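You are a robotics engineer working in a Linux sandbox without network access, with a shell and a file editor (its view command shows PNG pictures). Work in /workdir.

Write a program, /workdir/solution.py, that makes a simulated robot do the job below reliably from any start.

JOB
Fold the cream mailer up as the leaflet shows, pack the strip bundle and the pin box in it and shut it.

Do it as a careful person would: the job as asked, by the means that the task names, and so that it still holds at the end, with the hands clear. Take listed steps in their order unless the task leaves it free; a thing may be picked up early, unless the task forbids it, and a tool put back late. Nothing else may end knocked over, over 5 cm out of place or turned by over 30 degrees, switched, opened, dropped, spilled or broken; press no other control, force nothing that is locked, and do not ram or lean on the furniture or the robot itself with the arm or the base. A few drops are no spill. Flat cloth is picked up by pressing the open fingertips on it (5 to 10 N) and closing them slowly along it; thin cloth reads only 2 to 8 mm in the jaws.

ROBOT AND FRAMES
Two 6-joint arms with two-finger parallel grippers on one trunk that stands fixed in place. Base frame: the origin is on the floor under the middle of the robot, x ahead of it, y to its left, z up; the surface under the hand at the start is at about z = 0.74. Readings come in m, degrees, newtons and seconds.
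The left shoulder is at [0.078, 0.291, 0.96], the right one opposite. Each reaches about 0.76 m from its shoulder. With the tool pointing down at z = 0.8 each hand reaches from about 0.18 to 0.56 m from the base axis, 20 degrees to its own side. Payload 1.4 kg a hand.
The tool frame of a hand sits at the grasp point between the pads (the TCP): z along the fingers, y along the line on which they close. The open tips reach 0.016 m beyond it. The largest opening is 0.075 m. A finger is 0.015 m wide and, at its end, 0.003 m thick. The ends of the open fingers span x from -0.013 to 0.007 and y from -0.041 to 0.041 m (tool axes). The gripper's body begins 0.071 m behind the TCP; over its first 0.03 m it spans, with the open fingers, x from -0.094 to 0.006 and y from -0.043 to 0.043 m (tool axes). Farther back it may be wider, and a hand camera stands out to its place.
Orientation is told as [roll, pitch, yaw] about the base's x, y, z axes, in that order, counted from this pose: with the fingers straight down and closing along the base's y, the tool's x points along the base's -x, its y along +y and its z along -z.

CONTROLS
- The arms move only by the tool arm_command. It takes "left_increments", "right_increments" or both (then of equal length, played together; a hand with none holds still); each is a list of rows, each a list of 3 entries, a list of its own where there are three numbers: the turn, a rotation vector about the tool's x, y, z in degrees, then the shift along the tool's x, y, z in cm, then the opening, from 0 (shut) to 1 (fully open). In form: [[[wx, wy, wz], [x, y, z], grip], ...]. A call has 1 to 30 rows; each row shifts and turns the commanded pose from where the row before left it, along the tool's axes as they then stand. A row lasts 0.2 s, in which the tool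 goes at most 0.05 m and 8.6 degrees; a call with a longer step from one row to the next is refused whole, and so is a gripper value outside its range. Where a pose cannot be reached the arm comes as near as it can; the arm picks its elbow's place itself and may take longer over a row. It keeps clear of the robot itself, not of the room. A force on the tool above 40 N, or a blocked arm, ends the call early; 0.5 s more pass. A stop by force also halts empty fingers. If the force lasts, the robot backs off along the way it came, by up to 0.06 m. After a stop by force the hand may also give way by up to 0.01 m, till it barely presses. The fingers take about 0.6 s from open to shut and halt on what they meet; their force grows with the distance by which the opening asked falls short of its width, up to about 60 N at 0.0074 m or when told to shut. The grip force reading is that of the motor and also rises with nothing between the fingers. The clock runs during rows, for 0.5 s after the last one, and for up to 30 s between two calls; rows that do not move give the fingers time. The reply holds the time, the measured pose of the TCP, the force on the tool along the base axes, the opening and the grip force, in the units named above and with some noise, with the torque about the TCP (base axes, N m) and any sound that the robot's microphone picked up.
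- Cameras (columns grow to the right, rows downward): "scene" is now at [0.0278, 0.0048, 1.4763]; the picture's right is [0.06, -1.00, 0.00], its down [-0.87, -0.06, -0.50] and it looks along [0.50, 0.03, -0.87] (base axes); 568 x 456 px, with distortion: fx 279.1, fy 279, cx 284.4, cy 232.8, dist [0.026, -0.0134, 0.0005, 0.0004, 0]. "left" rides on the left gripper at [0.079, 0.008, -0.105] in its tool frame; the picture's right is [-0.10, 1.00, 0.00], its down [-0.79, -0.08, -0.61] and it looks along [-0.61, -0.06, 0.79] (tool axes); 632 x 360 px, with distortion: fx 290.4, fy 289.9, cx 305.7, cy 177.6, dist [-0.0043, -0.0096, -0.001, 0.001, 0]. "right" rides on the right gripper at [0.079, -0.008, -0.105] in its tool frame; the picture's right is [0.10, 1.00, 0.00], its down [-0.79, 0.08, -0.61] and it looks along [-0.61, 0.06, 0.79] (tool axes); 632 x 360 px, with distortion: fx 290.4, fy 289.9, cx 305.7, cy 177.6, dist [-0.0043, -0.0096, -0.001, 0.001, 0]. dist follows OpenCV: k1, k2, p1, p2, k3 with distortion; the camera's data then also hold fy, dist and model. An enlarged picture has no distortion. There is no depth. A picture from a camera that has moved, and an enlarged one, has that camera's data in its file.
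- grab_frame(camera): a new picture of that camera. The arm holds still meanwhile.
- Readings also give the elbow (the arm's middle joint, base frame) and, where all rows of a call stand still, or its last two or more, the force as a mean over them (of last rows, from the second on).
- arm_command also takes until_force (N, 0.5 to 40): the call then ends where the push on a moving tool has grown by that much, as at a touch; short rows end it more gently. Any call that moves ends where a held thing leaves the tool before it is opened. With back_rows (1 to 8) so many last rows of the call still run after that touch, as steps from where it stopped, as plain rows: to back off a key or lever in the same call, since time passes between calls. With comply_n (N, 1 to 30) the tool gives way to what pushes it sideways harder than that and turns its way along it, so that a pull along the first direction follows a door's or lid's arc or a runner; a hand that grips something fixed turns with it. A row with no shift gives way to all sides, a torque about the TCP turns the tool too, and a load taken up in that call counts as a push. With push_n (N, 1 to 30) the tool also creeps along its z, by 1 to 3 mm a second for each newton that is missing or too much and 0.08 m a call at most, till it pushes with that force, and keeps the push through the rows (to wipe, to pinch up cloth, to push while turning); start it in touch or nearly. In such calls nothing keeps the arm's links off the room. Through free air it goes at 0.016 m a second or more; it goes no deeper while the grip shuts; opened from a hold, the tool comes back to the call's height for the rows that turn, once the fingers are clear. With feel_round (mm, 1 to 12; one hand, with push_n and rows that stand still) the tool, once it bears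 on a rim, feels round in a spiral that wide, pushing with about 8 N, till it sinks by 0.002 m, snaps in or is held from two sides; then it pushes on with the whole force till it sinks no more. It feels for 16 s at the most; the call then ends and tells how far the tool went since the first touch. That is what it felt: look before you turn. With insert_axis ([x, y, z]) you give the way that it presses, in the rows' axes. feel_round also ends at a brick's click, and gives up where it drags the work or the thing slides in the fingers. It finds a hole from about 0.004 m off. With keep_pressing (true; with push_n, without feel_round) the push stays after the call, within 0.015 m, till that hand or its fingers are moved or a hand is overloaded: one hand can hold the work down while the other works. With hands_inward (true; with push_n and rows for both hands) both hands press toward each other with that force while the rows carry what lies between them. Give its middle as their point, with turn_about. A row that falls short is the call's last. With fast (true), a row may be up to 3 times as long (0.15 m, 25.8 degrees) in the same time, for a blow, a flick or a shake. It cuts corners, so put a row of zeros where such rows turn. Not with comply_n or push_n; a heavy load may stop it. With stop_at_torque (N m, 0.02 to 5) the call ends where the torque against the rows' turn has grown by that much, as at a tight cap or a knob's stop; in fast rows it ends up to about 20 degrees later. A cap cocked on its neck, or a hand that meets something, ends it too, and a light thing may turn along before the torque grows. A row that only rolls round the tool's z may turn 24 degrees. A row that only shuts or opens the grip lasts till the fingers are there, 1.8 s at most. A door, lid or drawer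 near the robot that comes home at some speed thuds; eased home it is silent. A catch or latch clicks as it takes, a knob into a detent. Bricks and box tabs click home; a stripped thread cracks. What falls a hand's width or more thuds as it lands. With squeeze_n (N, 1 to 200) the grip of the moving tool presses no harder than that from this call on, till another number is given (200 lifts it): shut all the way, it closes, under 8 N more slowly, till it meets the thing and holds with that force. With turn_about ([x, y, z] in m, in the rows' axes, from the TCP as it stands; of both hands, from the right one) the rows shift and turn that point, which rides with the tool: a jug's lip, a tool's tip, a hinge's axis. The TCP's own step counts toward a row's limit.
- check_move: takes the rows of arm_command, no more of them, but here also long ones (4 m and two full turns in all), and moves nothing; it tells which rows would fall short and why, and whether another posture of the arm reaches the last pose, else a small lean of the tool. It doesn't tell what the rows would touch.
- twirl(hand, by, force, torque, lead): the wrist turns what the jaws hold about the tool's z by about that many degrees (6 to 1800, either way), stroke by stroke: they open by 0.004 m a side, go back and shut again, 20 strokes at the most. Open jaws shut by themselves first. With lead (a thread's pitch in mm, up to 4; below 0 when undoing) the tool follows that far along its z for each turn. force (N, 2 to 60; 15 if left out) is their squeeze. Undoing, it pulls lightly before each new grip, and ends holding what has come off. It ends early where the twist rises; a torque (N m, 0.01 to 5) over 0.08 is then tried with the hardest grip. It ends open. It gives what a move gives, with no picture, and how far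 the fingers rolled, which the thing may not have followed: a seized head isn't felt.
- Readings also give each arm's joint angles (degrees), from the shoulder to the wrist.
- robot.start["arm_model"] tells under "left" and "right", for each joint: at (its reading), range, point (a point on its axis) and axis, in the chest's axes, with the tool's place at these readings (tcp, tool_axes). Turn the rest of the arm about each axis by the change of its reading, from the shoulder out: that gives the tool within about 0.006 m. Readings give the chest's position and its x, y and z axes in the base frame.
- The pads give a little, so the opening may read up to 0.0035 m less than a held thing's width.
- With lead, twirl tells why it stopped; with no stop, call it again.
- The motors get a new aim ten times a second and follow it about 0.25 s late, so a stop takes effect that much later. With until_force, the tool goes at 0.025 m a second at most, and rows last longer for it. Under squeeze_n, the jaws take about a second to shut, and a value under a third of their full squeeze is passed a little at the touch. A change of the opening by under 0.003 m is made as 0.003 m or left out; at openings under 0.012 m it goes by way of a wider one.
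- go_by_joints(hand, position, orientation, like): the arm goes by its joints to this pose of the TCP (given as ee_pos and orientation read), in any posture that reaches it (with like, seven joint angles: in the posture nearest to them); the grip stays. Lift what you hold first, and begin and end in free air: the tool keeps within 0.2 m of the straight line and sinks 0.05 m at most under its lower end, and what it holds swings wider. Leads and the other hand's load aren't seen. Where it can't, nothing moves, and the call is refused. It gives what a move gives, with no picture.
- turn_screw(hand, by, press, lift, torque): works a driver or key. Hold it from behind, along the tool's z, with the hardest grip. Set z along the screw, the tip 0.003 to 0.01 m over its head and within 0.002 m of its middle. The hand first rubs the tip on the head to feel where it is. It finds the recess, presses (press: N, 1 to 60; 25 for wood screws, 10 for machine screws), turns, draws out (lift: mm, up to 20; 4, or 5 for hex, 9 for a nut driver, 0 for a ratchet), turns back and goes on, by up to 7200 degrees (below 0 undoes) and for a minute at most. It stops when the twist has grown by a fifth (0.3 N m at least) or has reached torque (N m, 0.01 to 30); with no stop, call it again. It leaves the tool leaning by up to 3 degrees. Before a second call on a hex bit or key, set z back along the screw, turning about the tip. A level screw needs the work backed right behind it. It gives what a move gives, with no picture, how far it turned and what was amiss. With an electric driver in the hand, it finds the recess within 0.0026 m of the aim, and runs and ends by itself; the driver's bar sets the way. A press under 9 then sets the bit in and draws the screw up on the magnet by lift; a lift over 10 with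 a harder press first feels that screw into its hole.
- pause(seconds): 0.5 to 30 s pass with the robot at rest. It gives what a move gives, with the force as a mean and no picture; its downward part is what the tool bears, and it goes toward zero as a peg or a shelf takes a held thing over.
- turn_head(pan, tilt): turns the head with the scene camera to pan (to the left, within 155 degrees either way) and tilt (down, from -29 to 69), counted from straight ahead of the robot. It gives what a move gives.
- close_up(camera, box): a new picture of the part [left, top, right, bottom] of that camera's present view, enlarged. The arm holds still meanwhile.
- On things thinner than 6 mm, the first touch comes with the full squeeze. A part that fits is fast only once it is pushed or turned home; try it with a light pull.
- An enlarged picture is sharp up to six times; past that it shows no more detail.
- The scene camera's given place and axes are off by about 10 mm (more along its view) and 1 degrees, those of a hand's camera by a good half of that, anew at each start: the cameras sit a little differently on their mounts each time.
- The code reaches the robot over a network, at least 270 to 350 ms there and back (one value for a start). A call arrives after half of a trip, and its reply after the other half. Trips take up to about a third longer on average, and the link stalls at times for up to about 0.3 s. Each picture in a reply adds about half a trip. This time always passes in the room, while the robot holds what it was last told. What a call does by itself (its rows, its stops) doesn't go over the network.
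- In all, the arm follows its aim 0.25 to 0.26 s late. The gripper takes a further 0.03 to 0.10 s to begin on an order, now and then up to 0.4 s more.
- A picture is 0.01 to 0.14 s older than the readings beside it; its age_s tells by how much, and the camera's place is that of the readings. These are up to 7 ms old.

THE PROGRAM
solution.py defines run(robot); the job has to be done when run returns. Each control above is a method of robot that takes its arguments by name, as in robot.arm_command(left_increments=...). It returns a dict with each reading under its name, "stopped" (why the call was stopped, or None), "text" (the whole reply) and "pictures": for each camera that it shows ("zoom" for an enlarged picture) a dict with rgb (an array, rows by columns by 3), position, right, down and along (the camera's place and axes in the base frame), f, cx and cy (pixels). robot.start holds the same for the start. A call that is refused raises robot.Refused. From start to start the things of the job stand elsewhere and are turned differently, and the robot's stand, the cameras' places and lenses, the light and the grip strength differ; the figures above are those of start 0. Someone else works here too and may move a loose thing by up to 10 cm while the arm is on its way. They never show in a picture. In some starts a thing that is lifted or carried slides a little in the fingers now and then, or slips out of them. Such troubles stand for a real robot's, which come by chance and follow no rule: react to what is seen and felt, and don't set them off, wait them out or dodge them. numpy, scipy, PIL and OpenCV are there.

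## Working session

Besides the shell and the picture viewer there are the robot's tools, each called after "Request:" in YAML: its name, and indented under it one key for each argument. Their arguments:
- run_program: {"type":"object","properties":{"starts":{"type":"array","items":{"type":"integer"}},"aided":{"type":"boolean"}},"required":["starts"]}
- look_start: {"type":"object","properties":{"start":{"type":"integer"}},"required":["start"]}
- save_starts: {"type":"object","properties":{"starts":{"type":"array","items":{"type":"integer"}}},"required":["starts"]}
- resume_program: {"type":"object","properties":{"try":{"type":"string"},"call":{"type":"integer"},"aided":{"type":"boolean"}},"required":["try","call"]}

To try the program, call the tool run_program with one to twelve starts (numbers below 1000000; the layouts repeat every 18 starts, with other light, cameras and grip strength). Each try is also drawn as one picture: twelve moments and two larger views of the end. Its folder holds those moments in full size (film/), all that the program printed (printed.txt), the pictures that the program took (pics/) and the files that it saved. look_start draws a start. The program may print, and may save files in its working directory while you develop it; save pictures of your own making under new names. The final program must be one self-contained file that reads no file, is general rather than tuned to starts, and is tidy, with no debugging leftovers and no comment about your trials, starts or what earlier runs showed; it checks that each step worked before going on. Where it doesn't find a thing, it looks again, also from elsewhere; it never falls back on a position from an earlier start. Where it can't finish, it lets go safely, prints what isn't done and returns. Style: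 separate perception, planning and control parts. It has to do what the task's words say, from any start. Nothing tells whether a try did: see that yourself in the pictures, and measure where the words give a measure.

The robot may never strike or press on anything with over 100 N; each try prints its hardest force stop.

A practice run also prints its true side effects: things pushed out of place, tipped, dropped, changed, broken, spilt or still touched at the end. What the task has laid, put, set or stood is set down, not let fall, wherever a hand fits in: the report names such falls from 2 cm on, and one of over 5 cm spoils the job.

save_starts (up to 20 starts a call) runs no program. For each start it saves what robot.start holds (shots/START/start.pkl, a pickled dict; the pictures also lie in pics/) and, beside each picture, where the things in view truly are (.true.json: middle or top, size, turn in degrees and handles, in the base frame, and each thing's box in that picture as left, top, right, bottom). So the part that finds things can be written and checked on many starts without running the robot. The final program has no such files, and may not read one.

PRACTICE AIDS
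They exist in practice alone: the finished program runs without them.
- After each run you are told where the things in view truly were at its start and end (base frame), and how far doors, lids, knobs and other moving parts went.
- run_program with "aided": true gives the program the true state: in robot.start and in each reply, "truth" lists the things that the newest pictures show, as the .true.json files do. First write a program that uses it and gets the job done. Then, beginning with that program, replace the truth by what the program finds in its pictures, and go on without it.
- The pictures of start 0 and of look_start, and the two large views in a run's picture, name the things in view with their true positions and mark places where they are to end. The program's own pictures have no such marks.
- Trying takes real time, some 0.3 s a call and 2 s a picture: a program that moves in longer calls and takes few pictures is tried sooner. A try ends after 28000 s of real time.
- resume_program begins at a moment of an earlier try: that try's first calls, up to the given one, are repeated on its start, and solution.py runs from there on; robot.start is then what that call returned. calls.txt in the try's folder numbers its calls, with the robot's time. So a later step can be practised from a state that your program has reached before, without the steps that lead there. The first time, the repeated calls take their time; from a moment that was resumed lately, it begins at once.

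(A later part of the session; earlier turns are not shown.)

```bash
cd /workdir && cat src/c_vision.py src/d_plan.py src/d_steps.py
```

```text
# ================================================================ perception

class View:
    """A picture, with its camera's lens and pose (x right, y down, z along)."""

    def __init__(self, picture):
        self.rgb = np.asarray(picture['rgb'])
        U, _, V = np.linalg.svd(np.c_[picture['right'], picture['down'], picture['along']])
        self.told = pose(U @ V, picture['position'])
        self.T = self.told.copy()
        self.f = np.array([picture['f'], picture.get('fy', picture['f'])], float)
        self.c = np.array([picture['cx'], picture['cy']], float)
        self.dist = np.array(picture.get('dist', np.zeros(5)), float)
        self.size = np.array(self.rgb.shape[1::-1])
        self.smooth = cv2.GaussianBlur(self.rgb.astype(np.float32), (0, 0), 0.7)
        self.light = np.log(self.smooth[..., 0] + 25)
        self.hidden = np.zeros(self.rgb.shape[:2], bool)
        self.spread = spread(1e-4, 1e-3)

    def local(self, points):
        return (points - self.T[:3, 3]) @ self.T[:3, :3]

    def pixel(self, C):
        z = np.maximum(C[..., 2], 1e-3)
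        x, y = np.clip(C[..., 0] / z, -1.6, 1.6), np.clip(C[..., 1] / z, -1.6, 1.6)
        k1, k2, p1, p2, k3 = self.dist
        r2 = x * x + y * y
        k = 1 + r2 * (k1 + r2 * (k2 + r2 * k3))
        xy = np.stack([x * k + 2 * p1 * x * y + p2 * (r2 + 2 * x * x),
                       y * k + p1 * (r2 + 2 * y * y) + 2 * p2 * x * y], -1)
        return xy * self.f + self.c

    def project(self, points):
        return self.pixel(self.local(points))

    def rays(self, uv):
        uv = np.asarray(uv, float)
        C = np.concatenate([(uv - self.c) / self.f, np.ones(uv.shape[:-1] + (1,))], -1)
        for _ in range(5):
            C[..., :2] += (uv - self.pixel(C)) / self.f
        return C @ self.T[:3, :3].T

    def on_plane(self, uv, z):
        d = self.rays(uv)
        return self.T[:3, 3] + d * ((z - self.T[2, 3]) / d[..., 2:])

    def sample(self, image, uv):
        return map_coordinates(image, [uv[..., 1], uv[..., 0]], order=1, mode='nearest')

    def open_at(self, uv, margin=3):
        inside = np.all((uv > margin) & (uv < self.size - 1 - margin), -1)
        ij = np.clip(np.rint(uv).astype(int), 0, self.size - 1)
        return inside & ~self.hidden[ij[..., 1], ij[..., 0]]

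    def slope(self, points, normals):
        """How far each point moves along its image normal (pixels) for a shift of the point (m)."""
        C, n = self.local(points), normals * self.f
        return (np.c_[n, -np.sum(n * C[:, :2], 1) / C[:, 2]] / C[:, 2:]) @ self.T[:3, :3].T

    def hide(self, points, margin=3):
        """Marks the hull of some points as hidden."""
        points = points[self.local(points)[:, 2] > 0.004]
        if len(points) > 2:
            mask = np.zeros(self.hidden.shape, np.uint8)
            hull = cv2.convexHull(np.rint(self.project(points)).astype(np.int32))
            cv2.fillConvexPoly(mask, hull, 1)
            cv2.polylines(mask, [hull], True, 1, 2 * margin + 1)
            self.hidden |= mask > 0


def find_edges(view, image, uv, normals, reach):
    """Along each normal, the offset in pixels of the best high-to-low step, and whether there is one."""
    s = np.arange(-reach - 1, reach + 1.01, 0.5)
    line = uv[:, None] + normals[:, None] * s[None, :, None]
    across = normals[:, None, ::-1] * [1, -1]
    value = sum(view.sample(image, line + k * across) for k in (-1.5, 0, 1.5)) / 3
    drop = value[:, :-4] - value[:, 4:]
    s = s[2:-2]
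    peak = (drop[:, 1:-1] >= drop[:, :-2]) & (drop[:, 1:-1] >= drop[:, 2:]) & view.open_at(line[:, 3:-3])
    score = np.where(peak, np.minimum(drop[:, 1:-1], 0.2) * np.exp(-0.5 * (s[1:-1] / reach) ** 2), 0)
    k = score.argmax(1) + 1
    i = np.arange(len(k))
    a, b, c = drop[i, k - 1], drop[i, k], drop[i, k + 1]
    fine = np.clip(0.5 * (a - c) / np.minimum(a - 2 * b + c, -1e-9), -0.5, 0.5)
    return s[k] + 0.5 * fine, score.max(1) > 0.03


def robust_step(J, errors, H0, pull, reach):
    """One step of a fit that discounts stray edges; gives the step and its information matrix."""
    step = np.zeros(len(H0))
    for scale in (reach, 0.5 * reach, 0.3 * reach, 0.3 * reach):
        w = 1 / (1 + ((errors - J @ step) / max(scale, 0.7)) ** 2) ** 2 / max(1.0, 0.4 * reach) ** 2
        H = H0 + J.T @ (J * w[:, None])
        step = np.linalg.solve(H, J.T @ (w * errors) - H0 @ pull)
    return step, H


# The outline of one finger as the hand's camera sees it: tool x, distance from the pad, tool z (mm).
FINGER_OUTLINE = np.array([(-45, 1.7, -29), (-7.2, 0, 16), (6, 0, 16), (6, 2.6, 16), (6.1, 7.3, -10.6), (6.6, 24.5, -52.9)])
TIP = np.array([0, 0, 0.016])


def fit_mount(view, mount, width):
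    """The camera's pose in the tool frame, from where the open fingers show. None if they do not."""
    cuts = [(i, (k + 0.5) / count) for i, count in enumerate((14, 4, 1, 10, 14)) for k in range(count)]
    along = np.array([FINGER_OUTLINE[i + 1] - FINGER_OUTLINE[i] for i, _ in cuts]) * MM
    points = np.array([FINGER_OUTLINE[i] * MM + s * d for (i, s), d in zip(cuts, along)]) + Y * width / 2
    points, along = np.r_[points, points * [1, -1, 1]], np.r_[along, along * [-1, 1, -1]]
    dark = -np.log(view.smooth.mean(2) + 60)
    H0 = np.diag(spread(0.5, 6) ** -2)
    view.T = mount.copy()
    for reach in (30, 25, 20, 14, 10, 6, 4, 3, 2, 2):
        uv = view.project(points)
        t = view.project(points + 0.01 * along) - uv
        normals = t[:, ::-1] * [1, -1] / np.linalg.norm(t, axis=1, keepdims=True)
        normals *= np.sign(normals[25, 0])
        offset, ok = find_edges(view, dark, uv, normals, reach)
        g = view.slope(points, normals)
        step, _ = robust_step(-np.c_[np.cross(points - TIP, g), g][ok], offset[ok], H0, untwist(view.T, mount, TIP), reach)
        view.T = twist(step, TIP) @ view.T
    return view.T.copy() if np.mean(ok & (np.abs(offset) < 1.2)) > 0.8 else None


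def block(x, y, z):
    return np.array([(a, b, c) for a in x for b in y for c in z], float) * MM


def hand_parts(width):
    """The gripper as convex parts (corner points in the tool frame)."""
    sections = [(16, -7.2, 0, 2.6), (-10.6, -29.5, 1, 7.3), (-38, -53, 2, 18.5), (-56, -94, 2.5, 25), (-64, -94, 2.5, 25)]
    rings = [block((back, 6.3), (inner, outer), (z,)) + Y * width / 2 for z, back, inner, outer in sections]
    finger = [np.r_[a, b] for a, b in zip(rings, rings[1:])]
    rack = max(48, width / 2 / MM + 25)
    return finger + [part * [1, -1, 1] for part in finger] + [
        block((-96, 8), (-rack, rack), (-62, -92)), block((-74, -14), (-30, 30), (-92, -190)),
        block((72, 98), (-14, 14), (-100, -130)), block((-14, 72), (-8, 8), (-116, -130))]


def edge_points(mailer, view):
    """The cut edges as a view should show them: places, pixels, outward image normals, owners."""
    frames = mailer.frames()
    F = np.array([frames[name] for name in NAMES])[SHAPE.owners]
    eye = view.T[:3, 3]
    P = np.einsum('nij,nj->ni', F[:, :3, :3], SHAPE.points) + F[:, :3, 3]
    ray = P - eye
    facing = -np.sum(ray * F[:, :3, 2], 1) / np.linalg.norm(ray, axis=1)
    P = P + F[:, :3, 2] * (HALF * np.sign(facing))[:, None]
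    out = np.einsum('nij,nj->ni', F[:, :3, :3], SHAPE.normals)
    uv = view.project(P)
    ok = view.open_at(uv) & (view.local(P)[:, 2] > 0.03) & (np.abs(facing) > 0.08)
    for k, name in enumerate(NAMES):
        W = inverse(frames[name])
        e, q = carried(W, eye), carried(W, P)
        near = np.flatnonzero(ok & (SHAPE.owners != k) & (q[:, 2] * np.sign(e[2]) < 0.5 * HALF))
        s = (e[2] - HALF * np.sign(e[2])) / (e[2] - q[near, 2])
        ok[near[in_polygon(e[:2] + s[:, None] * (q[near, :2] - e[:2]), SHAPE.outline[name])]] = False
    along = view.project(P + 0.001 * np.cross(F[:, :3, 2], out)) - uv
    n = along[:, ::-1] * [1, -1] / (np.linalg.norm(along, axis=1, keepdims=True) + 1e-9)
    n *= np.sign(np.sum(n * (view.project(P + 0.001 * out) - uv), 1))[:, None]
    return P[ok], uv[ok], n[ok], SHAPE.owners[ok]


def fit_mailer(start, views, box_spread, angle_spread, reaches=(10, 6, 4, 3, 2, 2)):
    """Moves the mailer, its creases and the cameras till the cut edges lie on those in the pictures."""
    m = Mailer(start.T, start.angles)
    nf = len(FOLDS)
    size = 6 + nf + 6 * len(views)
    sd = np.concatenate([box_spread, np.radians([angle_spread.get(name, 0.01) for name in FOLDS])] + [v.spread for v in views])
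    first = [v.T.copy() for v in views]
    for reach in reaches:
        frames = m.frames()
        pull = np.concatenate([untwist(m.T, start.T, m.T[:3, 3]), np.radians([m.angles[k] - start.angles[k] for k in FOLDS])]
                              + [untwist(v.T, T, v.T[:3, 3]) for v, T in zip(views, first)])
        rows, errors, m.support = [], [], []
        for i, v in enumerate(views):
            P, uv, n, owner = edge_points(m, v)
            offset, ok = find_edges(v, v.light, uv, n, reach) if len(P) else (np.zeros(0), np.zeros(0, bool))
            m.support.append((int(np.sum(ok & (np.abs(offset) < 1.2))), len(ok)))
            P, n, owner = P[ok], n[ok], owner[ok]
            g = v.slope(P, n)
            J = np.zeros((len(P), size))
            J[:, :6] = np.c_[np.cross(P - m.T[:3, 3], g), g]
            for j, name in enumerate(FOLDS):
                T, (at, axis) = frames[name], SHAPE.hinge[name]
                J[:, 6 + j] = SHAPE.moved_by[owner, j] * (np.cross(P - carried(T, at), g) @ (T[:3, :3] @ axis))
            J[:, 6 + nf + 6 * i:12 + nf + 6 * i] = -np.c_[np.cross(P - v.T[:3, 3], g), g]
            rows.append(J)
            errors.append(offset[ok])
        step, H = robust_step(np.vstack(rows), np.concatenate(errors), np.diag(sd ** -2), pull, reach)
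        m.T = twist(step[:6], m.T[:3, 3]) @ m.T
        for j, name in enumerate(FOLDS):
            m.angles[name] += math.degrees(step[6 + j])
        for i, v in enumerate(views):
            v.T = twist(step[6 + nf + 6 * i:12 + nf + 6 * i], v.T[:3, 3]) @ v.T
    m.cov = np.linalg.inv(H)
    return m


def agreement(mailer, views):
    """How many more of the expected edge points are found in the pictures than are missed."""
    total = 0
    for view in views:
        _, uv, normals, _ = edge_points(mailer, view)
        if len(uv):
            offset, ok = find_edges(view, view.light, uv, normals, 2.5)
            total += np.sum(2 * ok * np.exp(-0.5 * (offset / 1.5) ** 2) - 0.8)
    return total


def search_folds(mailer, views, ranges):
    """Tries each doubtful crease over its range of angles, and keeps those that suit the pictures best."""
    for name, (low, high) in ranges.items():
        trials = [mailer.with_angles({name: angle}) for angle in np.arange(low, high + 1, 2.5)]
        mailer = max(trials, key=lambda trial: agreement(trial, views))
    return mailer


# ================================================================ planning: stops and free ways
OPEN = 0.075
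TABLE = 0.74
PLATFORM = (0.14, 0.91)     # the robot's own platform reaches so far ahead and so high

# One stop on a hand's way: tool pose, opening, and the force it is to exert at a point of the tool.
Stop = namedtuple('Stop', 'T width push at', defaults=(np.zeros(3), TIP))


def line(a, b, step=0.02, degrees=6.0):
    """The stops from one stop (left out) to another."""
    count = math.ceil(max(1, np.linalg.norm(b.T[:3, 3] - a.T[:3, 3]) / step, angle_between(a.T, b.T) / degrees))
    shares = np.arange(1, count + 1) / count
    return [Stop(between(a.T, b.T, s), a.width + s * (b.width - a.width), a.push + s * (b.push - a.push), b.at) for s in shares]


def through(stops, step=0.02, degrees=6.0):
    """The stops along straight lines through some stops, the first left out."""
    return [stop for a, b in zip(stops, stops[1:]) for stop in line(a, b, step, degrees)]


def moved(stop, by):
    return stop._replace(T=shifted(stop.T, by), push=np.zeros(3))


def backed(stop, distance):
    """The stop drawn back along the fingers."""
    return moved(stop, -stop.T[:3, 2] * distance)


def placed(T, stops):
    """Stops given in a frame, in the base frame."""
    return [Stop(T @ stop.T, stop.width, T[:3, :3] @ stop.push, stop.at) for stop in stops]


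def tool_axes(along, camera):
    """The tool's turn with the fingers along one direction and the camera's side toward another."""
    z = unit(along)
    x = unit(camera - z * (camera @ z))
    return np.c_[x, np.cross(z, x), z]


def tool_at(R, place, point=TIP):
    """The tool pose that puts a point of the tool at a place."""
    return pose(R, place - R @ point)


def hand_balls(width):
    """The gripper as balls (x, y, z, radius) in the tool frame."""
    half = width / 2 / MM
    rings = [(13, (-6, 3), 1.5, 4), (3, (-14, -6, 2), 2.5, 5), (-10, (-24, -12, 0), 4, 7), (-27, (-36, -19, -2), 8, 10),
             (-48, (-68, -47, -26, -6), 12, 14)]
    balls = [(x, side * (half + y), z, r) for z, xs, y, r in rings for x in xs for side in (1, -1)]
    balls += [(x, y * max(33, half + 10), -77, 19) for x in (-81, -56, -32, -7) for y in (-1, -0.33, 0.33, 1)]
    balls += [(-44, 0, z, 38) for z in (-115, -145, -175)] + [(85, 0, -115, 23), (52, 0, -123, 14), (22, 0, -123, 14)]
    return np.array(balls) * MM


class Room:
    """What an arm has to keep clear of: points on things, the other arm's balls, the table and the platform."""

    def __init__(self, points, other):
        self.tree, self.other = cKDTree(points), other

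    def gaps(self, arm, postures, width):
        balls = arm.balls(postures, width)
        centres, radii = balls[..., :3], balls[..., 3]
        free = np.minimum(self.tree.query(centres, distance_upper_bound=0.12)[0] - HALF, centres[..., 2] - TABLE)
        apart = (cdist(centres.reshape(-1, 3), self.other[:, :3]) - self.other[:, 3]).min(1).reshape(radii.shape)
        above = np.maximum(centres[..., 0] - PLATFORM[0], centres[..., 2] - PLATFORM[1])
        above[:, -4:] = 1
        return (np.minimum(np.minimum(free, apart - 0.005), above) - radii).min(1)

    def route(self, arm, goal, width):
        """Postures that lead to a goal posture with nothing touched on the way."""
        rng = np.random.default_rng(0)
        ends = [arm.wanted, goal]
        need = min(0.015, self.gaps(arm, np.array(ends), width).min() - 0.003)
        poses = []
        for T in arm.pose_at(np.array(ends)):
            upright = tool_axes(-Z, (arm.base - T[:3, 3]) * [1, 1, 0])
            poses += [shifted(T, Z * h - T[:3, 2] * back) for h, back in ((0.04, 0), (0.1, 0), (0.18, 0), (0, 0.05), (0.06, 0.08))]
            poses += [pose(R, np.r_[T[:2, 3], z]) for R in (upright, between(T, pose(upright, Z), 0.5)[:3, :3]) for z in (0.93, 1.03)]
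            poses += [twist(rng.normal(size=6) * spread(20, 60), T[:3, 3]) @ shifted(T, 0.1 * Z) for _ in range(15)]
        postures, spare = arm.solve(np.array(poses))
        postures = postures[spare > 3]
        nodes = np.vstack([ends, postures[self.gaps(arm, postures, width) > 0.015]]) if len(postures) else np.array(ends)
        tips = arm.pose_at(nodes)[:, :3, 3]
        steps = np.maximum(cdist(tips, tips) / 0.012, cdist(nodes, nodes, 'chebyshev') / 2.5)
        cost, clear = steps + 6, set()
        while True:
            lengths, before = shortest_path(cost, indices=0, return_predecessors=True)
            if np.isinf(lengths[1]):
                raise Trouble(f'no free way for the {arm.side} arm')
            way = [1]
            while way[0]:
                way.insert(0, before[way[0]])
            for a, b in set(zip(way, way[1:])) - clear:
                shares = np.linspace(0, 1, int(steps[a, b]) + 3)[:, None]
                near_end = np.minimum(np.where(a == 0, shares, 9), np.where(b == 1, 1 - shares, 9))[:, 0] * steps[a, b]
                if np.all(self.gaps(arm, nodes[a] + shares * (nodes[b] - nodes[a]), width) > np.minimum(0.015, need + 0.002 * near_end)):
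                    clear.add((a, b))
                else:
                    cost[a, b] = np.inf
            if set(zip(way, way[1:])) <= clear:
                return nodes[way[1:]]


# ================================================================ planning: the folds, in the mailer's frame
FRONT_CREASE, BACK_CREASE = mm(0, -56.5), mm(0, 56.5)


def fingertip(side, width):
    """The tip of one finger (side: +1 or -1 along the tool's y)."""
    return TIP + Y * side * (width / 2 + 0.001)


# Where a flat wall is pinched: the side of the floor it is on, x along its crease (mm), and how far its edge lies from the crease.
WALL_PINCHES = {'front': (-1, -35, 0.0585), 'back': (1, 108, 0.056)}


def wall_pinch(wall, tilt, width, force, asked):
    """One fingertip bears on the board just inside a wall's crease; the other stands beyond the wall's edge."""
    side, x, _ = WALL_PINCHES[wall]
    at = fingertip(-side, width)
    T = tool_at(turn(side * X, tilt) @ tool_axes(-Z, -X), mm(x, side * 50.5, 1.5), at)
    return Stop(T, asked, -(0.2 * side * Y + Z) * force, at)


def front_fork(front, width=0.0, floor=0.0, push=np.zeros(3)):
    """The jaws astride the front wall, which stands at an angle to the floor, as that does to the table."""
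    grip = tool_at(turn(Z, -22) @ tool_axes(Y, -X), mm(-25, -80))
    return Stop(swung(-X, floor, BACK_CREASE) @ swung(-X, front, FRONT_CREASE) @ grip, width, push)


def tipped(floor):
    """The floor swung up about the back crease, which is kept down on the table."""
    course = np.array([(0, 90, 0, 0), (30, 80, 0, 1), (45, 95, 0, 2), (60, 95, 0, 3), (80, 72, 2, 6), (100, 52, 1, 6), (120, 35, 0, 5), (140, 20, -1, 4)])
    front, along, down = (np.interp(floor, course[:, 0], course[:, k]) for k in (1, 2, 3))
    return front_fork(front, floor=floor, push=Y * along - Z * down)
```

```bash
cd /workdir && cat src/e_arm.py
```

```text
# ================================================================ control

JOINTS = [0, 1, 3, 4, 5, 6]                                # the readings that belong to real joints
GAIN = np.array([80.0, 80, 80, 10, 10, 10])                # N m per radian of lag
FRICTION = np.array([0.4, 0.85, 0.55, 0.65, 0.55, 0.5])    # degrees by which a joint trails its command
PLAY = np.array([0.155, 0, 0, 0, 0, 0])                    # degrees by which a link trails its motor


class Chain:
    """An arm's joints as the robot describes them."""

    def __init__(self, model, chest):
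        self.zero = np.array(model['at'])[JOINTS]
        self.limits = np.array(model['range'])[JOINTS]
        self.points = np.array(model['point'])[JOINTS] + chest
        self.axes = np.array([unit(model['axis'][j]) for j in JOINTS])
        U, _, V = np.linalg.svd(np.array(model['tool_axes']).T)
        self.tool = pose(U @ V, np.array(model['tcp']) + chest)
        tool, points, axes = self.place(np.array([0, 0, 90, 90, 90, 0.0]))
        wrist = np.r_[points[5, :2], points[4, 2]]
        forearm = points[3] - points[2]
        self.root = np.r_[points[0, :2], points[1, 2]]
        self.wrist = carried(inverse(tool), wrist)
        self.links = [points[1, 0] - points[0, 0], points[2, 2] - points[1, 2], np.linalg.norm(forearm), points[3, 2] - wrist[2]]
        self.crank = math.atan2(forearm[2], forearm[0])
        self.sense = np.sign([axes[0, 2], 1, 1, 1, axes[4, 0], axes[5, 2]])

    def place(self, q):
        """For one posture or an array of them: the tool pose, a point on each joint's axis, and the axes."""
        T, points, axes = np.broadcast_to(np.eye(4), q.shape[:-1] + (4, 4)), [], []
        for k, (point, axis) in enumerate(zip(self.points, self.axes)):
            points.append(T[..., :3, :3] @ point + T[..., :3, 3])
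            axes.append(T[..., :3, :3] @ axis)
            T = T @ swung(axis, q[..., k] - self.zero[k], point)
        return T @ self.tool, np.stack(points, -2), np.stack(axes, -2)

    def solve(self, T, offset):
        """Readings for tool poses (one or an array), and the degrees to spare: below 0 out of reach."""
        R = T[..., :3, :3]
        wrist = T[..., :3, 3] + R @ self.wrist - self.root
        yaw = np.arctan2(wrist[..., 1], wrist[..., 0])
        out = np.stack([np.cos(yaw), np.sin(yaw), 0 * yaw], -1)
        along, aside = np.sum(R[..., 2] * out, -1), np.sum(R[..., 2] * np.cross(Z, out), -1)
        pitch = np.arctan2(along, -R[..., 2, 2])
        normal = out * np.cos(pitch)[..., None] + Z * np.sin(pitch)[..., None]
        roll = np.arctan2(np.sum(R[..., 1] * normal, -1), -np.sum(R[..., 0] * normal, -1))
        r = np.hypot(wrist[..., 0], wrist[..., 1]) - self.links[0] - self.links[3] * np.sin(pitch)
        h = wrist[..., 2] + self.links[3] * np.cos(pitch)
        upper, fore, d = self.links[1], self.links[2], np.hypot(r, h)
        cosine = (d * d - upper ** 2 - fore ** 2) / (2 * upper * fore)
        bend = np.arccos(np.clip(cosine, -1, 1))
        shoulder = np.arctan2(r, h) - np.arctan2(fore * np.sin(bend), upper + fore * np.cos(bend))
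        elbow = bend + self.crank
        q = np.degrees(np.stack([yaw, shoulder, elbow, -pitch - shoulder - elbow, np.arcsin(np.clip(aside, -1, 1)), -roll], -1))
        q = q * self.sense + [0, 0, 0, 180, 90, 0] - offset
        spare = np.minimum(q - self.limits[:, 0], self.limits[:, 1] - q).min(-1)
        return q, np.minimum(spare, (upper + fore - d) / MM - 4)


class Link:
    """The robot, with its latest readings."""

    def __init__(self, robot):
        self.robot, self.reading = robot, robot.start

    def call(self, name, **arguments):
        reply = getattr(self.robot, name)(**arguments)
        if 'left_ee_pos' in reply:
            self.reading = reply
        return reply

    def drive(self, orders, **options):
        """Plays commanded postures and openings ({arm: (postures, openings)}, of equal length) in as few calls as may be."""
        goals = {arm: arm.chain.place(np.clip(postures, *arm.chain.limits.T))[0] for arm, (postures, _) in orders.items()}
        done, total = 0, len(next(iter(goals.values())))
        while done < total:
            rows, sources = {arm: [] for arm in orders}, []
            for i in range(done, total):
                count = math.ceil(max(max(1, np.linalg.norm(goal[i, :3, 3] - arm.aim[:3, 3]) / 0.048,
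                                          angle_between(arm.aim, goal[i]) / 8.3) for arm, goal in goals.items()))
                if len(sources) + count > 30:
                    break
                sources += [i] * count
                for arm, goal in goals.items():
                    arm.width = float(np.clip(orders[arm][1][i], 0, OPEN))
                    for T in [between(arm.aim, goal[i], (k + 1) / count) for k in range(count)]:
                        D, arm.aim = inverse(arm.aim) @ T, T
                        rows[arm].append([np.degrees(turn_vector(D[:3, :3])).tolist(), (100 * D[:3, 3]).tolist(), arm.width / OPEN])
            reply = self.call('arm_command', **{f'{arm.side}_increments': rows[arm] for arm in orders}, **options)
            stopped, done = reply['stopped'] or '', sources[-1] + 1
            if 'left the tool' in stopped:
                row = re.search(r'row (\d+)', stopped)
                done = sources[int(row.group(1)) - 1] if row else done - 1
                for arm in orders:
                    arm.aim, arm.adrift = arm.chain.place(arm.read('joint angles')[JOINTS])[0], True
            elif stopped or any('out of reach' in key for key in reply):
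                for arm in orders:
                    arm.take_up()
                    arm.adrift = True
                raise Trouble(f'the arm was stopped: {stopped or "out of reach"}')


class Arm:
    """One arm, moved in true coordinates: the errors of its readings, its friction and its give are allowed for."""

    def __init__(self, link, side):
        self.link, self.side = link, side
        start = link.reading
        self.chain = Chain(start['arm_model'][side], np.array(start['chest position']))
        self.base = self.chain.points[0] * [1, 1, 0]
        self.offset, self.stand, self.lead = np.zeros(6), np.eye(4), np.zeros(6)
        self.mount = inverse(self.pose()) @ View(start['pictures'][side]).told
        self.width = float(self.read('width'))
        self.adrift = False
        self.take_up()

    def read(self, name):
        return np.array(self.link.reading[f'{self.side}_{name}'])

    def angles(self):
        return self.read('joint angles')[JOINTS] - PLAY * np.clip(self.lead / FRICTION, -1, 1)

    def pose_at(self, q):
        return self.stand @ self.chain.place(q + self.offset)[0]

    def pose(self):
        return self.pose_at(self.angles())

    def take_up(self):
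        """Takes the present posture for what is wanted and commanded."""
        self.lead = np.zeros(6)
        self.wanted = self.angles()
        self.aim = self.chain.place(self.wanted)[0]
        self.last = Stop(self.pose(), self.width)

    def regain(self):
        """After a stop the commanded pose is known only roughly; in free air it is set outright."""
        roll, pitch, yaw = Rotation.from_matrix(self.aim[:3, :3] * [-1, 1, -1]).as_euler('xyz', degrees=True)
        self.link.call('go_by_joints', hand=self.side, position=self.aim[:3, 3].tolist(), orientation=[roll, pitch, yaw],
                       like=self.read('joint angles').tolist())
        self.adrift = False

    def solve(self, T):
        """The readings at which the tool truly has these poses, and the degrees to spare."""
        return self.chain.solve(inverse(self.stand) @ T, self.offset)

    def give(self, q, push, at):
        """How far each joint has to be commanded past its place for the tool to exert a force."""
        T, points, axes = self.chain.place(q + self.offset)
        return np.degrees(np.cross(axes, carried(T, at) - points) @ push / GAIN)

    def balls(self, postures, width):
        """The hand and the arm in some postures as balls (x, y, z, radius); the hand's come first."""
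        T, points, _ = self.chain.place(np.atleast_2d(postures) + self.offset)
        hand = hand_balls(width)
        limbs = [points[:, a] + s * (points[:, b] - points[:, a]) for a, b, count in ((4, 3, 2), (3, 2, 6), (2, 1, 4))
                 for s in np.arange(count) / count]
        centres = np.concatenate([hand[:, :3] @ T[:, :3, :3].transpose(0, 2, 1) + T[:, None, :3, 3], np.stack(limbs, 1)], 1)
        radii = np.r_[hand[:, 3], np.full(len(limbs), 0.045)]
        return np.dstack([carried(self.stand, centres), np.tile(radii, (len(T), 1))])

    def commands(self, postures, extras=0):
        """What to command for a run of postures: each is led by the joints' friction."""
        commands = []
        for q in postures:
            self.lead = np.clip(self.lead + 4 * (q - self.wanted), -FRICTION, FRICTION)
            self.wanted = q
            commands.append(q + self.lead)
        return np.array(commands) + extras

    def orders(self, stops):
        """The commands and openings for some stops."""
        postures, spare = self.solve(np.array([stop.T for stop in stops]))
        if spare.min() < 0:
            raise Trouble(f'the {self.side} arm does not reach')
        gives = np.array([self.give(q, stop.push, stop.at) for q, stop in zip(postures, stops)])
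        self.last = stops[-1]
        return self.commands(postures, gives), [stop.width for stop in stops]

    def follow(self, stops, **options):
        """Runs through stops, one to a row."""
        self.link.drive({self: self.orders(stops)}, **options)

    def swing(self, postures, width):
        """Goes through postures by the joints."""
        way = [self.wanted]
        for q in postures:
            a, far = way[-1], np.linalg.norm(self.pose_at(q)[:3, 3] - self.pose_at(way[-1])[:3, 3])
            count = math.ceil(max(1, far / 0.036, np.abs(q - a).max() / 7))
            way += [a + s * (q - a) for s in np.r_[np.arange(1, count), count - 0.3, count] / count]
        self.last = Stop(self.pose_at(way[-1]), width)
        self.link.drive({self: (self.commands(way[1:]), [width] * len(way[1:]))})

    def settle(self, within=1.0 * MM):
        """Nudges the joints that friction has left short, till the fingertips are where they are wanted."""
        for _ in range(4):
            miss = untwist(self.pose_at(self.wanted), self.pose(), carried(self.pose(), TIP))
            if np.linalg.norm(miss[3:]) < within and np.linalg.norm(miss[:3]) < 15 * within:
                break
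            short = self.wanted - self.angles()
            same_way = short * self.lead > 0
            nudged = np.where(same_way, self.lead + short, np.sign(short) * FRICTION * 0.9)
            self.lead = np.where(np.abs(short) > 0.12, nudged, self.lead)
            self.link.drive({self: ([self.wanted + self.lead], [self.width])})

    def calibrate(self, sightings):
        """Fits the joints' offsets and the arm's stand to pairs of readings and true camera poses."""
        def apply(x):
            self.offset, self.stand = 3 * x[:6], twist(x[6:] * spread((0.3, 0.3, 1), (12, 6, 4)), self.base + Z)

        def misfit(x):
            apply(x)
            misses = [untwist(T, self.pose_at(q) @ self.mount, carried(self.pose_at(q), TIP)) for q, T in sightings]
            return np.r_[(np.array(misses) / spread(0.25, 0.8)).ravel(), x]

        apply(least_squares(misfit, np.zeros(12), loss='soft_l1', f_scale=3).x)

    def look(self):
        """A picture from the hand's camera, placed by the calibration, with the hand itself masked."""
        view = View(self.link.call('grab_frame', camera=self.side)['pictures'][self.side])
        view.q = self.angles()
        tool = self.pose()
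        view.T = tool @ self.mount
        for part in hand_parts(float(self.read('width')))[:9]:
            view.hide(carried(tool, part))
        return view
```

```bash
cd /workdir && cat src/f_job.py dev/dev.py dev/e10.py mk.sh last.sh lib.py tools.py tmp/ikmap.py
```

```text
# ================================================================ the job

# Where a hand looks from for its calibration: tilt aside, tilt outward, roll (degrees), distance (m).
CALIBRATION_LOOKS = [(0, 10, 0, 0.25), (35, 10, 70, 0.23), (30, 30, -60, 0.22), (-35, 10, -80, 0.23), (-30, 30, 60, 0.22), (0, 35, 0, 0.2)]


class Job:
    def __init__(self, robot):
        self.link = Link(robot)
        self.left, self.right = Arm(self.link, 'left'), Arm(self.link, 'right')
        self.box = None
        self.things = {}

    # ------------------------------------------------------------ moving and looking

    def room(self, arm):
        other = self.right if arm is self.left else self.left
        return Room(np.vstack([self.box.cloud(), *self.things.values()]), other.balls(other.wanted, other.width)[0])

    def go(self, arm, stop):
        """Takes a hand to a stop (base frame) by a free way."""
        q, spare = arm.solve(stop.T)
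        if spare < 0:
            raise Trouble(f'the {arm.side} arm does not reach')
        way = self.room(arm).route(arm, q, max(stop.width, arm.width))
        arm.swing(way, stop.width)
        if arm.adrift:
            arm.regain()

    def approach(self, arm, stop):
        """Takes a hand to a stop given in the mailer's frame."""
        self.go(arm, placed(self.box.T, [stop])[0])

    def play(self, arm, stops, **options):
        """Runs through stops given in the mailer's frame; a single one is gone to in a straight line."""
        stops = placed(self.box.T, stops)
        arm.follow(line(arm.last, stops[0], 0.008, 4) + stops[1:], **options)

    def look(self, arm, ranges=None, doubt=(1, 3)):
        """Brings the mailer's place, and the creases with a range of angles given, up to date from a hand's camera."""
        views, ranges = [arm.look()], ranges or {}
        box_spread = spread((0.2, 0.2, doubt[0]), (doubt[1], doubt[1], 1))
        rough = fit_mailer(self.box, views, box_spread, {name: (high - low) / 2 for name, (low, high) in ranges.items()})
        self.box = fit_mailer(search_folds(rough, views, ranges), views, box_spread, dict.fromkeys(ranges, 2), (4, 3, 2, 2))
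        return views[0]

    def calibrate(self, arm, target):
        """Learns an arm's errors from its camera's pictures of the mailer."""
        rng, sightings = np.random.default_rng(1), []
        out = unit((target - arm.base) * [1, 1, 0])
        across = np.cross(Z, out)
        for aside, outward, roll, distance in CALIBRATION_LOOKS:
            room = self.room(arm)
            for share, farther in ((1, 0), (0.8, 0), (1, 0.05), (0.6, 0), (0.8, 0.1), (0.4, 0.05), (0.6, 0.15)):
                R = turn(out, aside * share) @ turn(across, -outward * share - 100 * farther) @ turn(Z, roll * share) @ tool_axes(-Z, -out)
                T = tool_at(R, target - R @ arm.mount[:3, 2] * (distance + farther), arm.mount[:3, 3])
                T[2, 3] = max(T[2, 3], TABLE + 0.08)
                q, spare = arm.solve(T)
                if spare > 6 and room.gaps(arm, q, OPEN)[0] > 0.03:
                    break
            else:
                continue
            self.go(arm, Stop(T, OPEN))
            if not sightings:
                picture = self.link.call('grab_frame', camera=arm.side)['pictures'][arm.side]
                mount = fit_mount(View(picture), arm.mount, float(arm.read('width')))
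                arm.mount = arm.mount if mount is None else mount
            view = arm.look()
            told, rough = view.T.copy(), len(sightings) < 2
            view.spread = spread(4, 15) if rough else spread(1.5, 6)
            for attempt in range(8):
                view.T = twist(rng.normal(size=6) * spread(2.5, 4) * (attempt > 0), told[:3, 3]) @ told
                fit = fit_mailer(self.box, [view], np.full(6, 1e-6), {}, (40, 30, 20, 14, 10, 6, 4, 3, 2, 2)[0 if rough else 2:])
                matched, sought = fit.support[0]
                if matched > max(30, 0.7 * sought):
                    sightings.append((view.q, view.T))
                    arm.calibrate(sightings)
                    break
        if len(sightings) < 3:
            raise Trouble(f'the {arm.side} camera does not make out the mailer')

    # ------------------------------------------------------------ front and back walls

    def raise_wall(self, wall, enough):
        """Pinches a wall between its edge and the floor and swings it up, till it stays up far enough."""
        arm, span = self.left, WALL_PINCHES[wall][2] + 0.005
        wide = span + (0.008 if wall == 'front' else 0.0055)
        for _ in range(7):
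            self.approach(arm, moved(wall_pinch(wall, -3 if wall == 'front' else max(-3, self.box.angles[wall] - 10), wide, 0, wide), Z * 0.055))
            self.look(arm, {wall: (0, 70)})
            rest = self.box.angles[wall]
            if rest > enough:
                return
            start = -3 if wall == 'front' else max(-3, rest - 10)
            top, width = min(58, 88 - rest + start), span * math.cos(math.radians(rest - start))
            pinch = lambda tilt, force, opening, asked=None: wall_pinch(wall, tilt, opening, force, asked or opening)
            self.play(arm, [moved(pinch(start, 0, wide), Z * h) for h in (0.045, 0.035, 0.025, 0.017, 0.01, 0.005)] + [pinch(start, force, wide) for force in (0, 7, 14, 20, 20)])
            self.play(arm, [pinch(start, 20, w, width - 0.012) for w in np.linspace(wide - 0.002, width, 5)], squeeze_n=14)
            self.play(arm, [pinch(tilt, 20, width, width - 0.012) for tilt in np.r_[np.linspace(start, top, 20), top, top, top]])
            self.box.angles[wall] = rest = springs_back_to(top + rest - start)
            end = -3 if wall == 'front' else rest - 10
            back = [pinch(top + s * (end - top), 15, width + s * (wide - width)) for s in np.linspace(0, 1, 9)]
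            self.play(arm, back + through([moved(back[-1], Z * 0.002), backed(back[-1], 0.05)]), squeeze_n=200)
        raise Trouble(f'the {wall} wall does not come up')

    def take_front(self, arm):
        """Grips the raised front wall and stands it upright."""
        self.approach(arm, backed(front_fork(self.box.angles['front'], 0.03), 0.07))
        self.look(arm, {'front': (35, 95)})
        rest = self.box.angles['front']
        self.play(arm, through([backed(front_fork(rest, 0.03), 0.06), front_fork(rest, 0.03)], 0.01) + [front_fork(rest, w) for w in (0.02, 0.01, 0, 0, 0)])
        self.play(arm, [front_fork(angle, push=-4 * Z) for angle in np.linspace(rest, 90, 8)])

    def carry(self, arm, T):
        """Slides the mailer, which a hand holds, to a new place."""
        held = inverse(self.box.T) @ arm.last.T
        count = math.ceil(max(2, np.linalg.norm(T[:3, 3] - self.box.T[:3, 3]) / 0.012, angle_between(T, self.box.T) / 4))
        arm.follow([Stop(between(self.box.T, T, s) @ held, arm.width) for s in np.linspace(0, 1, count + 1)])
        self.box.T = T.copy()

    def leave_front(self, arm, rest):
        self.play(arm, [front_fork(angle) for angle in np.linspace(90, rest, 6)] + [front_fork(rest, w) for w in (0.01, 0.02, 0.03, 0.03)]
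                  + line(front_fork(rest, 0.03), backed(front_fork(rest, 0.03), 0.06)))
        self.box.angles['front'] = rest

# ---- development helpers
import pickle, os, glob, sys, types, builtins, traceback
class _Mod(types.ModuleType):
    def __getattr__(self, k):
        try: return globals()[k]
        except KeyError: raise AttributeError(k)
def _hook():
    sys.modules['<run_path>'] = _Mod('<run_path>')
if __name__ == '<run_path>':
    def print(*a, **k):
        with open('log.txt', 'a') as f: builtins.print(*a, file=f, **k)
else: _hook()
def dump(x, name): _hook(); pickle.dump(x, open(name, 'wb'))
np.set_printoptions(precision=2, suppress=True, linewidth=200)
TRUE = {'front': 'front wall', 'back': 'back wall', 'lid': 'lid', 'tuck': 'tuck flap'}
for _t, _w in (('+', 'right'), ('-', 'left')):
    TRUE.update({'ear_f' + _t: _w + ' front ear', 'ear_b' + _t: _w + ' back ear', 'outer' + _t: _w + ' outer wall', 'top' + _t: _w + ' wall top', 'inner' + _t: _w + ' inner wall', 'wing' + _t: _w + ' lid wing'})
def things(reply): return {t['name'].replace('cream mailer ', ''): t for t in reply.get('truth', [])}
def true_angles(reply):
    t = things(reply); return {k: t[n]['now'] for k, n in TRUE.items() if n in t}
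def true_pose(reply):
    m = things(reply)['cream mailer']; return pose(turn(Z, m['yaw']), np.r_[m['centre'][:2], 0.7415])
def overlay(mailer, view, scale=1):
    im = cv2.resize(view.rgb, None, fx=scale, fy=scale, interpolation=cv2.INTER_CUBIC).copy()
    im[cv2.resize(view.hidden.astype(np.uint8), None, fx=scale, fy=scale) > 0, 2] = 90
    P, uv, n, owner = edge_points(mailer, view)[:4]
    if len(P):
        offset, ok = find_edges(view, view.light, uv, n, 2)
        for p, good in zip((uv + 0.5) * scale - 0.5, ok & (np.abs(offset) < 1.2)):
            cv2.circle(im, tuple(np.rint(p * 8).astype(int)), 10, (0, 200, 0) if good else (255, 0, 0), -1, cv2.LINE_AA, 3)
    return im
_call = Link.call
def _logged(self, name, **kw):
    r = _call(self, name, **kw); self.n = getattr(self, 'n', 0) + 1
    if 'truth' in r: self.truth = r
    for l in r['text'].split('\n'):
        k = l.split(':')[0]
        if name in ('arm_command', 'pause', 'go_by_joints') and not any(k.endswith(e) for e in ('time_s', 'ee_pos', 'orientation', 'wrist_force', 'mean force', 'torque', 'width', 'gripper_force', 'joint angles', 'elbow', 'z of', 'chest position', 'chest axes', 'tilt', 'pressing with')): print('   #', self.n, l[:250])
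    return r
Link.call = _logged
def ang(link, *names):
    a = true_angles(link.truth); m = things(link.truth).get('cream mailer')
    return ' '.join(f'{k}={v:.0f}' for k, v in a.items() if (k in names if names else abs(v) > 0.7)) + (f" | {m['centre']} {m['yaw']} t{m['tilt']}" if m else '')
def show(arm, tag=''):
    d = untwist(arm.pose(), arm.pose_at(arm.wanted), carried(arm.pose(), TIP))
    print(f'{arm.link.n:3d} {tag:10s} miss', (d[3:] * 1000).round(1), np.degrees(d[:3]).round(1), 'F', arm.read('wrist_force'), 'w', arm.read('width'), 'g', arm.read('gripper_force'), ang(arm.link))
def zoom(link, scene, p, half=60):
    u, v = scene.project(np.asarray(p))
    return link.call('close_up', camera='scene', box=[int(max(0, u - half)), int(max(0, v - half * 0.8)), int(u + half), int(v + half * 0.8)])
def _key(r): return '/workdir/states/%.1f_%s.pkl' % (r['time_s'], '_'.join('%.4f' % x for x in list(r['left_ee_pos']) + list(r['right_ee_pos'])))
def save(job, tag):
    link = job.link; link.call('pause', seconds=0.5); robot = link.robot; link.robot = None
    dump(job, _key(link.reading)); link.robot = robot
    print(f'== checkpoint {tag}: call {link.n}')
def load(robot):
    if not robot.start['time_s']: return None
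    want = np.r_[robot.start['time_s'] * 0.003, robot.start['left_ee_pos'], robot.start['right_ee_pos']]
    far = lambda f: np.linalg.norm(np.array(os.path.basename(f)[:-4].split('_'), float) * [0.003, 1, 1, 1, 1, 1, 1] - want)
    name = min(glob.glob('/workdir/states/*.pkl'), key=far); print('resumed from', name, round(far(name), 4))
    _hook(); job = pickle.load(open(name, 'rb')); job.link.robot = robot; job.link.reading = robot.start; job.link.n = 0
    return job
P = mm
VERBOSE = [True]
_play = Job.play
def _shown(self, arm, stops, **kw):
    _play(self, arm, stops, **kw)
    if VERBOSE[0]: show(arm, arm.side[0] + str(sys._getframe(1).f_lineno))
Job.play = _shown
_look = Job.look
def _looked(self, arm, free=None, *a, **k):
    m = self.box; v = _look(self, arm, free, *a, **k); r = self.box; t = true_angles(self.link.truth) if hasattr(self.link, 'truth') else {}
    print(f'    look {arm.side[0]}', r.support, (untwist(r.T, m.T, m.T[:3, 3]) / spread(1, 1))[2:], ' '.join(f'{n}={r.angles[n]:.0f}({t.get(n, np.nan):.0f})' for n in free or {}))
    cv2.imwrite(f'look_{self.link.n:03d}.png', overlay(r, v)[..., ::-1]); return v
Job.look = _looked
def cheat(job):
    """perception stub from the truth"""
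    r = job.link.reading; job.box = Mailer(true_pose(r)); t = things(r)
    job.scene = View(r['pictures']['scene'])
    c = (np.array(t['strip bundle']['centre']) + t['pin box']['centre']) / 2
    g = fill(np.array([(-.1, -.1), (.1, -.1), (.1, .1), (-.1, .1)]), .015)
    job.things['tray'] = np.c_[g + c[:2], np.full(len(g), .765)]
    job.things['leaflet'] = np.array([(.70, y, z) for y in np.arange(-.15, .45, .02) for z in np.arange(.74, 1.05, .02)])
def snap(job, p=None, half=90): zoom(job.link, job.scene, job.box.at(0, 0, 40) if p is None else p, half)
def run(robot):
    job=load(robot); arm=job.left; link=job.link
    def spot(r,head,rel): return pose(turn(Z,head+rel),arm.base+level(head)*r+Z*job.box.T[2,3])
    if job.box.angles['back']<10:
        job.carry(arm,spot(.31,-10,0)); job.leave_front(arm,50)
        job.raise_wall('back',26); snap(job)
        job.take_front(arm); job.carry(arm,spot(.39,-12,24))
        save(job,'forked')
    last=0
    for phi in (20,40,50,60,70,80,90,100,120,140):
        job.play(arm,[tipped(p) for p in np.linspace(last,phi,5)[1:]]); last=phi
        if phi in (60,100,140): snap(job,job.box.at(0,56,50),110)
    arm.look()
    for phi in (100,70,40,0):
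        job.play(arm,[front_fork(np.interp(p,(0,70,100,140),(90,65,50,20)),floor=p,push=-Z) for p in np.linspace(last,phi,8)[1:]]); last=phi
    arm.look(); snap(job)
    save(job,'tipped')
#!/bin/bash
# mk.sh [experiment]: build solution.py (with dev helpers if an experiment is named)
cd /workdir
if [ -n "$1" ]; then cat src/*.py dev/dev.py dev/$1.py > solution.py; else cat src/*.py > solution.py; fi
python3 -m py_compile solution.py && echo built
#!/bin/bash
# last.sh [n]: log of the newest run(s)
cd /workdir; p=$(ls runs | tail -1 | cut -d_ -f1); for d in runs/${p}_*; do echo "=== $d"; cut -c1-${W:-200} $d/log.txt | tail -${1:-100}; tail -${2:-3} $d/printed.txt | cut -c1-250; done
import glob as _g
for _f in sorted(_g.glob('/workdir/src/*.py'))+['/workdir/dev/dev.py']: exec(compile(open(_f).read(),_f,'exec'))
def grid(ims,cols,out='/workdir/tmp/a.png'):
    h=max(i.shape[0] for i in ims); w=max(i.shape[1] for i in ims); W=np.zeros((h*((len(ims)+cols-1)//cols),w*cols,3),np.uint8)
    for k,i in enumerate(ims): W[k//cols*h:k//cols*h+i.shape[0],k%cols*w:k%cols*w+i.shape[1]]=i
    cv2.imwrite(out,W[...,::-1])
import sys,glob,os
from PIL import Image, ImageDraw
def sheet(files,out='tmp/a.png',cols=3,scale=1.0):
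    ims=[Image.open(f).convert('RGB') for f in files]
    ims=[i.resize((int(i.width*scale),int(i.height*scale)),Image.LANCZOS) for i in ims]
    w=max(i.width for i in ims); h=max(i.height for i in ims)
    rows=(len(ims)+cols-1)//cols
    W=Image.new('RGB',(w*min(cols,len(ims)),h*rows))
    for k,(i,f) in enumerate(zip(ims,files)):
        ImageDraw.Draw(i).text((3,3),os.path.basename(f)[:-4],fill=(255,255,0))
        W.paste(i,((k%cols)*w,(k//cols)*h))
    W.save(out)
if __name__=='__main__':
    a=sys.argv[1:]
    cols=3;scale=1.0
    while a and a[0].startswith('-'):
        if a[0]=='-c': cols=int(a[1])
        if a[0]=='-s': scale=float(a[1])
        a=a[2:]
    sheet(a,cols=cols,scale=scale)
exec(open('/workdir/lib.py').read())
s0=pickle.load(open('/workdir/shots/12/start.pkl','rb'))
CH=Chain(s0['arm_model']['left'],np.array(s0['chest position']))
def P(x,y,z=0): return np.array([x,y,z],float)*MM
RS=np.arange(.20,.561,.03); YS=np.arange(-180,180,10)
def fmap(Ts):
    Ts=np.array(Ts); B=np.array([[pose(turn(Z,y),[.06+r,.3,.7415]) for y in YS] for r in RS])
    return CH.solve(B[:,:,None]@Ts,0)[1].min(-1)
def showmap(name,*maps):
    print(name); print('     '+''.join('%-3d'%(y//10) if y%30==0 else '' for y in YS))
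    for i,r in enumerate(RS):
        print('%.2f '%r+'  |  '.join(''.join('#' if v>12 else '+' if v>5 else '-' if v>0 else '.' for v in M[i]) for M in maps))
def axes(along,xdir):
    z=unit(along); x=unit(xdir-z*(xdir@z)); return np.c_[x,np.cross(z,x),z]
from scipy.spatial import ConvexHull
PARTN=['A1','A2','A3','A4','B1','B2','B3','B4','rack','motor','cam','stalk']
def cloud(step=2.0):
    out={}
    for n in NAMES:
        o=SHAPE.outline[n]; lo,hi=o.min(0),o.max(0)
        g=np.stack(np.meshgrid(np.arange(lo[0],hi[0],step*MM),np.arange(lo[1],hi[1],step*MM)),-1).reshape(-1,2); g=g[in_polygon(g,o)]
        e=[a+s*(b-a) for a,b in zip(o,np.roll(o,-1,0)) for s in np.linspace(0,1,int(np.linalg.norm(b-a)/MM)+2)]
        g=np.r_[g,e]; out[n]=np.r_[np.c_[g,0*g[:,0]+HALF],np.c_[g,0*g[:,0]-HALF]]
    return out
CLOUD=cloud(3)
def clear(T,w,angles,limit=6,box=np.eye(4)):
    """pairs closer than limit mm. fingers: +y = P, -y = N"""
    fr=Mailer(box,angles).frames(); W=inverse(T); res=[]
    pts={n:carried(W@fr[n],CLOUD[n]) for n in NAMES}
    for k,part in enumerate(hand_parts(w)):
        nm=['P1','P2','P3','P4','N1','N2','N3','N4','rack','motor','cam','stalk'][k]
        E=ConvexHull(part).equations; lo,hi=part.min(0)-limit*MM,part.max(0)+limit*MM
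        z=(carried(T,part)[:,2].min()+HALF)/MM
        if z<limit: res.append((nm,'table',z))
        for n,p in pts.items():
            p=p[np.all((p>lo)&(p<hi),1)]
            if len(p):
                d=(p@E[:,:3].T+E[:,3]).max(1).min()/MM
                if d<limit: res.append((nm,n,d))
    return ' '.join(f'{a}:{b}={d:.0f}' for a,b,d in res)
```

```bash
cd /workdir && ls pics start0/pics runs | head -80; ls tmp; cat shots/12/pics/*scene*.true.json | head -60
```

```text
pics:

runs:
002_start1
003_start7
004_start7
005_start7
006_start7
007_start7
008_start7
009_start7
010_start7
011_start10
011_start12
011_start13
012_start12
012_start7
013_start10
013_start12
013_start7
014_start10
014_start12
014_start7
015_start12
016_start12
017_start12
018_start12
019_start12
020_start12
021_start12
022_start12
023_start12
024_start12
025_start12
026_start12
027_start12
028_start12
029_start12

start0/pics:
000_left.json
000_left.png
000_right.json
000_right.png
000_scene.json
000_scene.png
a.png
b.png
cal.py
cal2.py
cal3.py
calres.pkl
e_arm_new.py
fing.py
fing2.py
fitflat.py
g.py
ikmap.py
m1.py
m2.py
m3.py
m4.py
r.py
sheet0.png
sheet1.png
sheet2.png
stiff.py
t1.py
top.py
{"time_s": 0.0, "things": [{"name": "cream mailer", "centre": [0.396, 0.21, 0.741], "size": [0.186, 0.113, 0.003], "yaw": 9.0, "tilt": 0, "foot_top_z": [0.74, 0.743], "box": [187, 164, 233, 230]}, {"name": "strip bundle", "centre": [0.318, -0.092, 0.756], "size": [0.115, 0.038, 0.017], "yaw": 101.0, "tilt": 0, "foot_top_z": [0.748, 0.765], "box": [297, 209, 343, 232]}, {"name": "cream mailer inside", "top": [0.396, 0.214, 0.743], "size": [0.142, 0.086], "yaw": 9.0}, {"name": "pin box", "centre": [0.406, -0.074, 0.756], "size": [0.075, 0.045, 0.017], "yaw": 94.0, "tilt": 0, "foot_top_z": [0.748, 0.765], "box":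 [298, 181, 328, 200]}, {"name": "cream mailer left back ear", "centre": [0.27, 0.276, 0.741], "handles": [[0.251, 0.269, 0.741]], "moves": "turns", "axis": [-0.16, 0.99, 0.0], "pivot": [0.294, 0.282, 0.741], "now": 0.0, "shut_open": [90.0, 0.0], "box": [168, 228, 190, 249]}, {"name": "cream mailer left outer wall", "centre": [0.275, 0.191, 0.741], "moves": "turns", "axis": [-0.16, 0.99, 0.0], "pivot": [0.304, 0.195, 0.741], "now": -0.0, "shut_open": [90.0, 0.0], "box": [190, 224, 235, 251]}, {"name": "cream mailer back wall", "centre": [0.383, 0.295, 0.741], "moves": "turns", "axis": [0.99, 0.16, 0.0], "pivot": [0.387, 0.266, 0.741], "now": -0.0, "shut_open": [90.0, 0.0], "box": [167, 170, 190, 232]}, {"name": "cream mailer left wall top", "centre": [0.242, 0.186, 0.741], "moves": "turns", "axis": [-0.16, 0.99, 0.0], "pivot": [0.246, 0.186, 0.741], "now": 0.0, "shut_open": [90.0, 0.0], "box": [192, 244, 234, 252]}, {"name": "cream mailer left lid wing", "centre": [0.267, 0.363, 0.741], "handles": [[0.245, 0.371, 0.741]], "moves": "turns", "axis": [-0.16, 0.99, 0.0], "pivot": [0.289, 0.364, 0.741], "now": 0.0, "shut_open": [90.0, 0.0], "box": [127, 229, 167, 251]}, {"name": "cream mailer left inner wall", "centre": [0.21, 0.181, 0.741], "handles": [[0.189, 0.177, 0.741]], "moves": "turns", "axis": [-0.16, 0.99, 0.0], "pivot": [0.239, 0.185, 0.741], "now": 0.0, "shut_open": [90.0, 0.0], "box": [192, 247, 235, 268]}, {"name": "cream mailer lid", "centre": [0.37, 0.378, 0.741], "moves": "turns", "axis": [0.99, 0.16, 0.0], "pivot": [0.378, 0.324, 0.741], "now": -0.0, "shut_open": [90.0, 0.0], "box": [124, 175, 167, 234]}, {"name": "cream mailer left front ear", "centre": [0.296, 0.108, 0.741], "handles": [[0.276, 0.109, 0.741]], "moves": "turns", "axis": [-0.16, 0.99, 0.0],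 "pivot": [0.321, 0.11, 0.741], "now": -0.0, "shut_open": [90.0, 0.0], "box": [234, 220, 254, 241]}, {"name": "cream mailer front wall", "centre": [0.41, 0.125, 0.741], "moves": "turns", "axis": [-0.99, -0.16, 0.0], "pivot": [0.405, 0.154, 0.741], "now": 0.0, "shut_open": [90.0, 0.0], "box": [227, 163, 254, 223]}, {"name": "cream mailer right back ear", "centre": [0.496, 0.311, 0.741], "handles": [[0.516, 0.311, 0.741]], "moves": "turns", "axis": [0.16, -0.99, 0.0], "pivot": [0.471, 0.31, 0.741], "now": 0.0, "shut_open": [90.0, 0.0], "box": [176, 155, 186, 172]}, {"name": "cream mailer tuck flap", "centre": [0.357, 0.458, 0.741], "handles": [[0.354, 0.476, 0.741]], "moves": "turns", "axis": [0.99, 0.16, 0.0], "pivot": [0.361, 0.432, 0.741], "now": -0.0, "shut_open": [90.0, 0.0], "box": [105, 182, 127, 234]}, {"name": "cream mailer right lid wing", "centre": [0.472, 0.395, 0.741], "handles": [[0.49, 0.41, 0.741]], "moves": "turns", "axis": [0.16, -0.99, 0.0], "pivot": [0.451, 0.389, 0.741], "now": 0.0, "shut_open": [90.0, 0.0], "box": [134, 166, 162, 179]}]}
```

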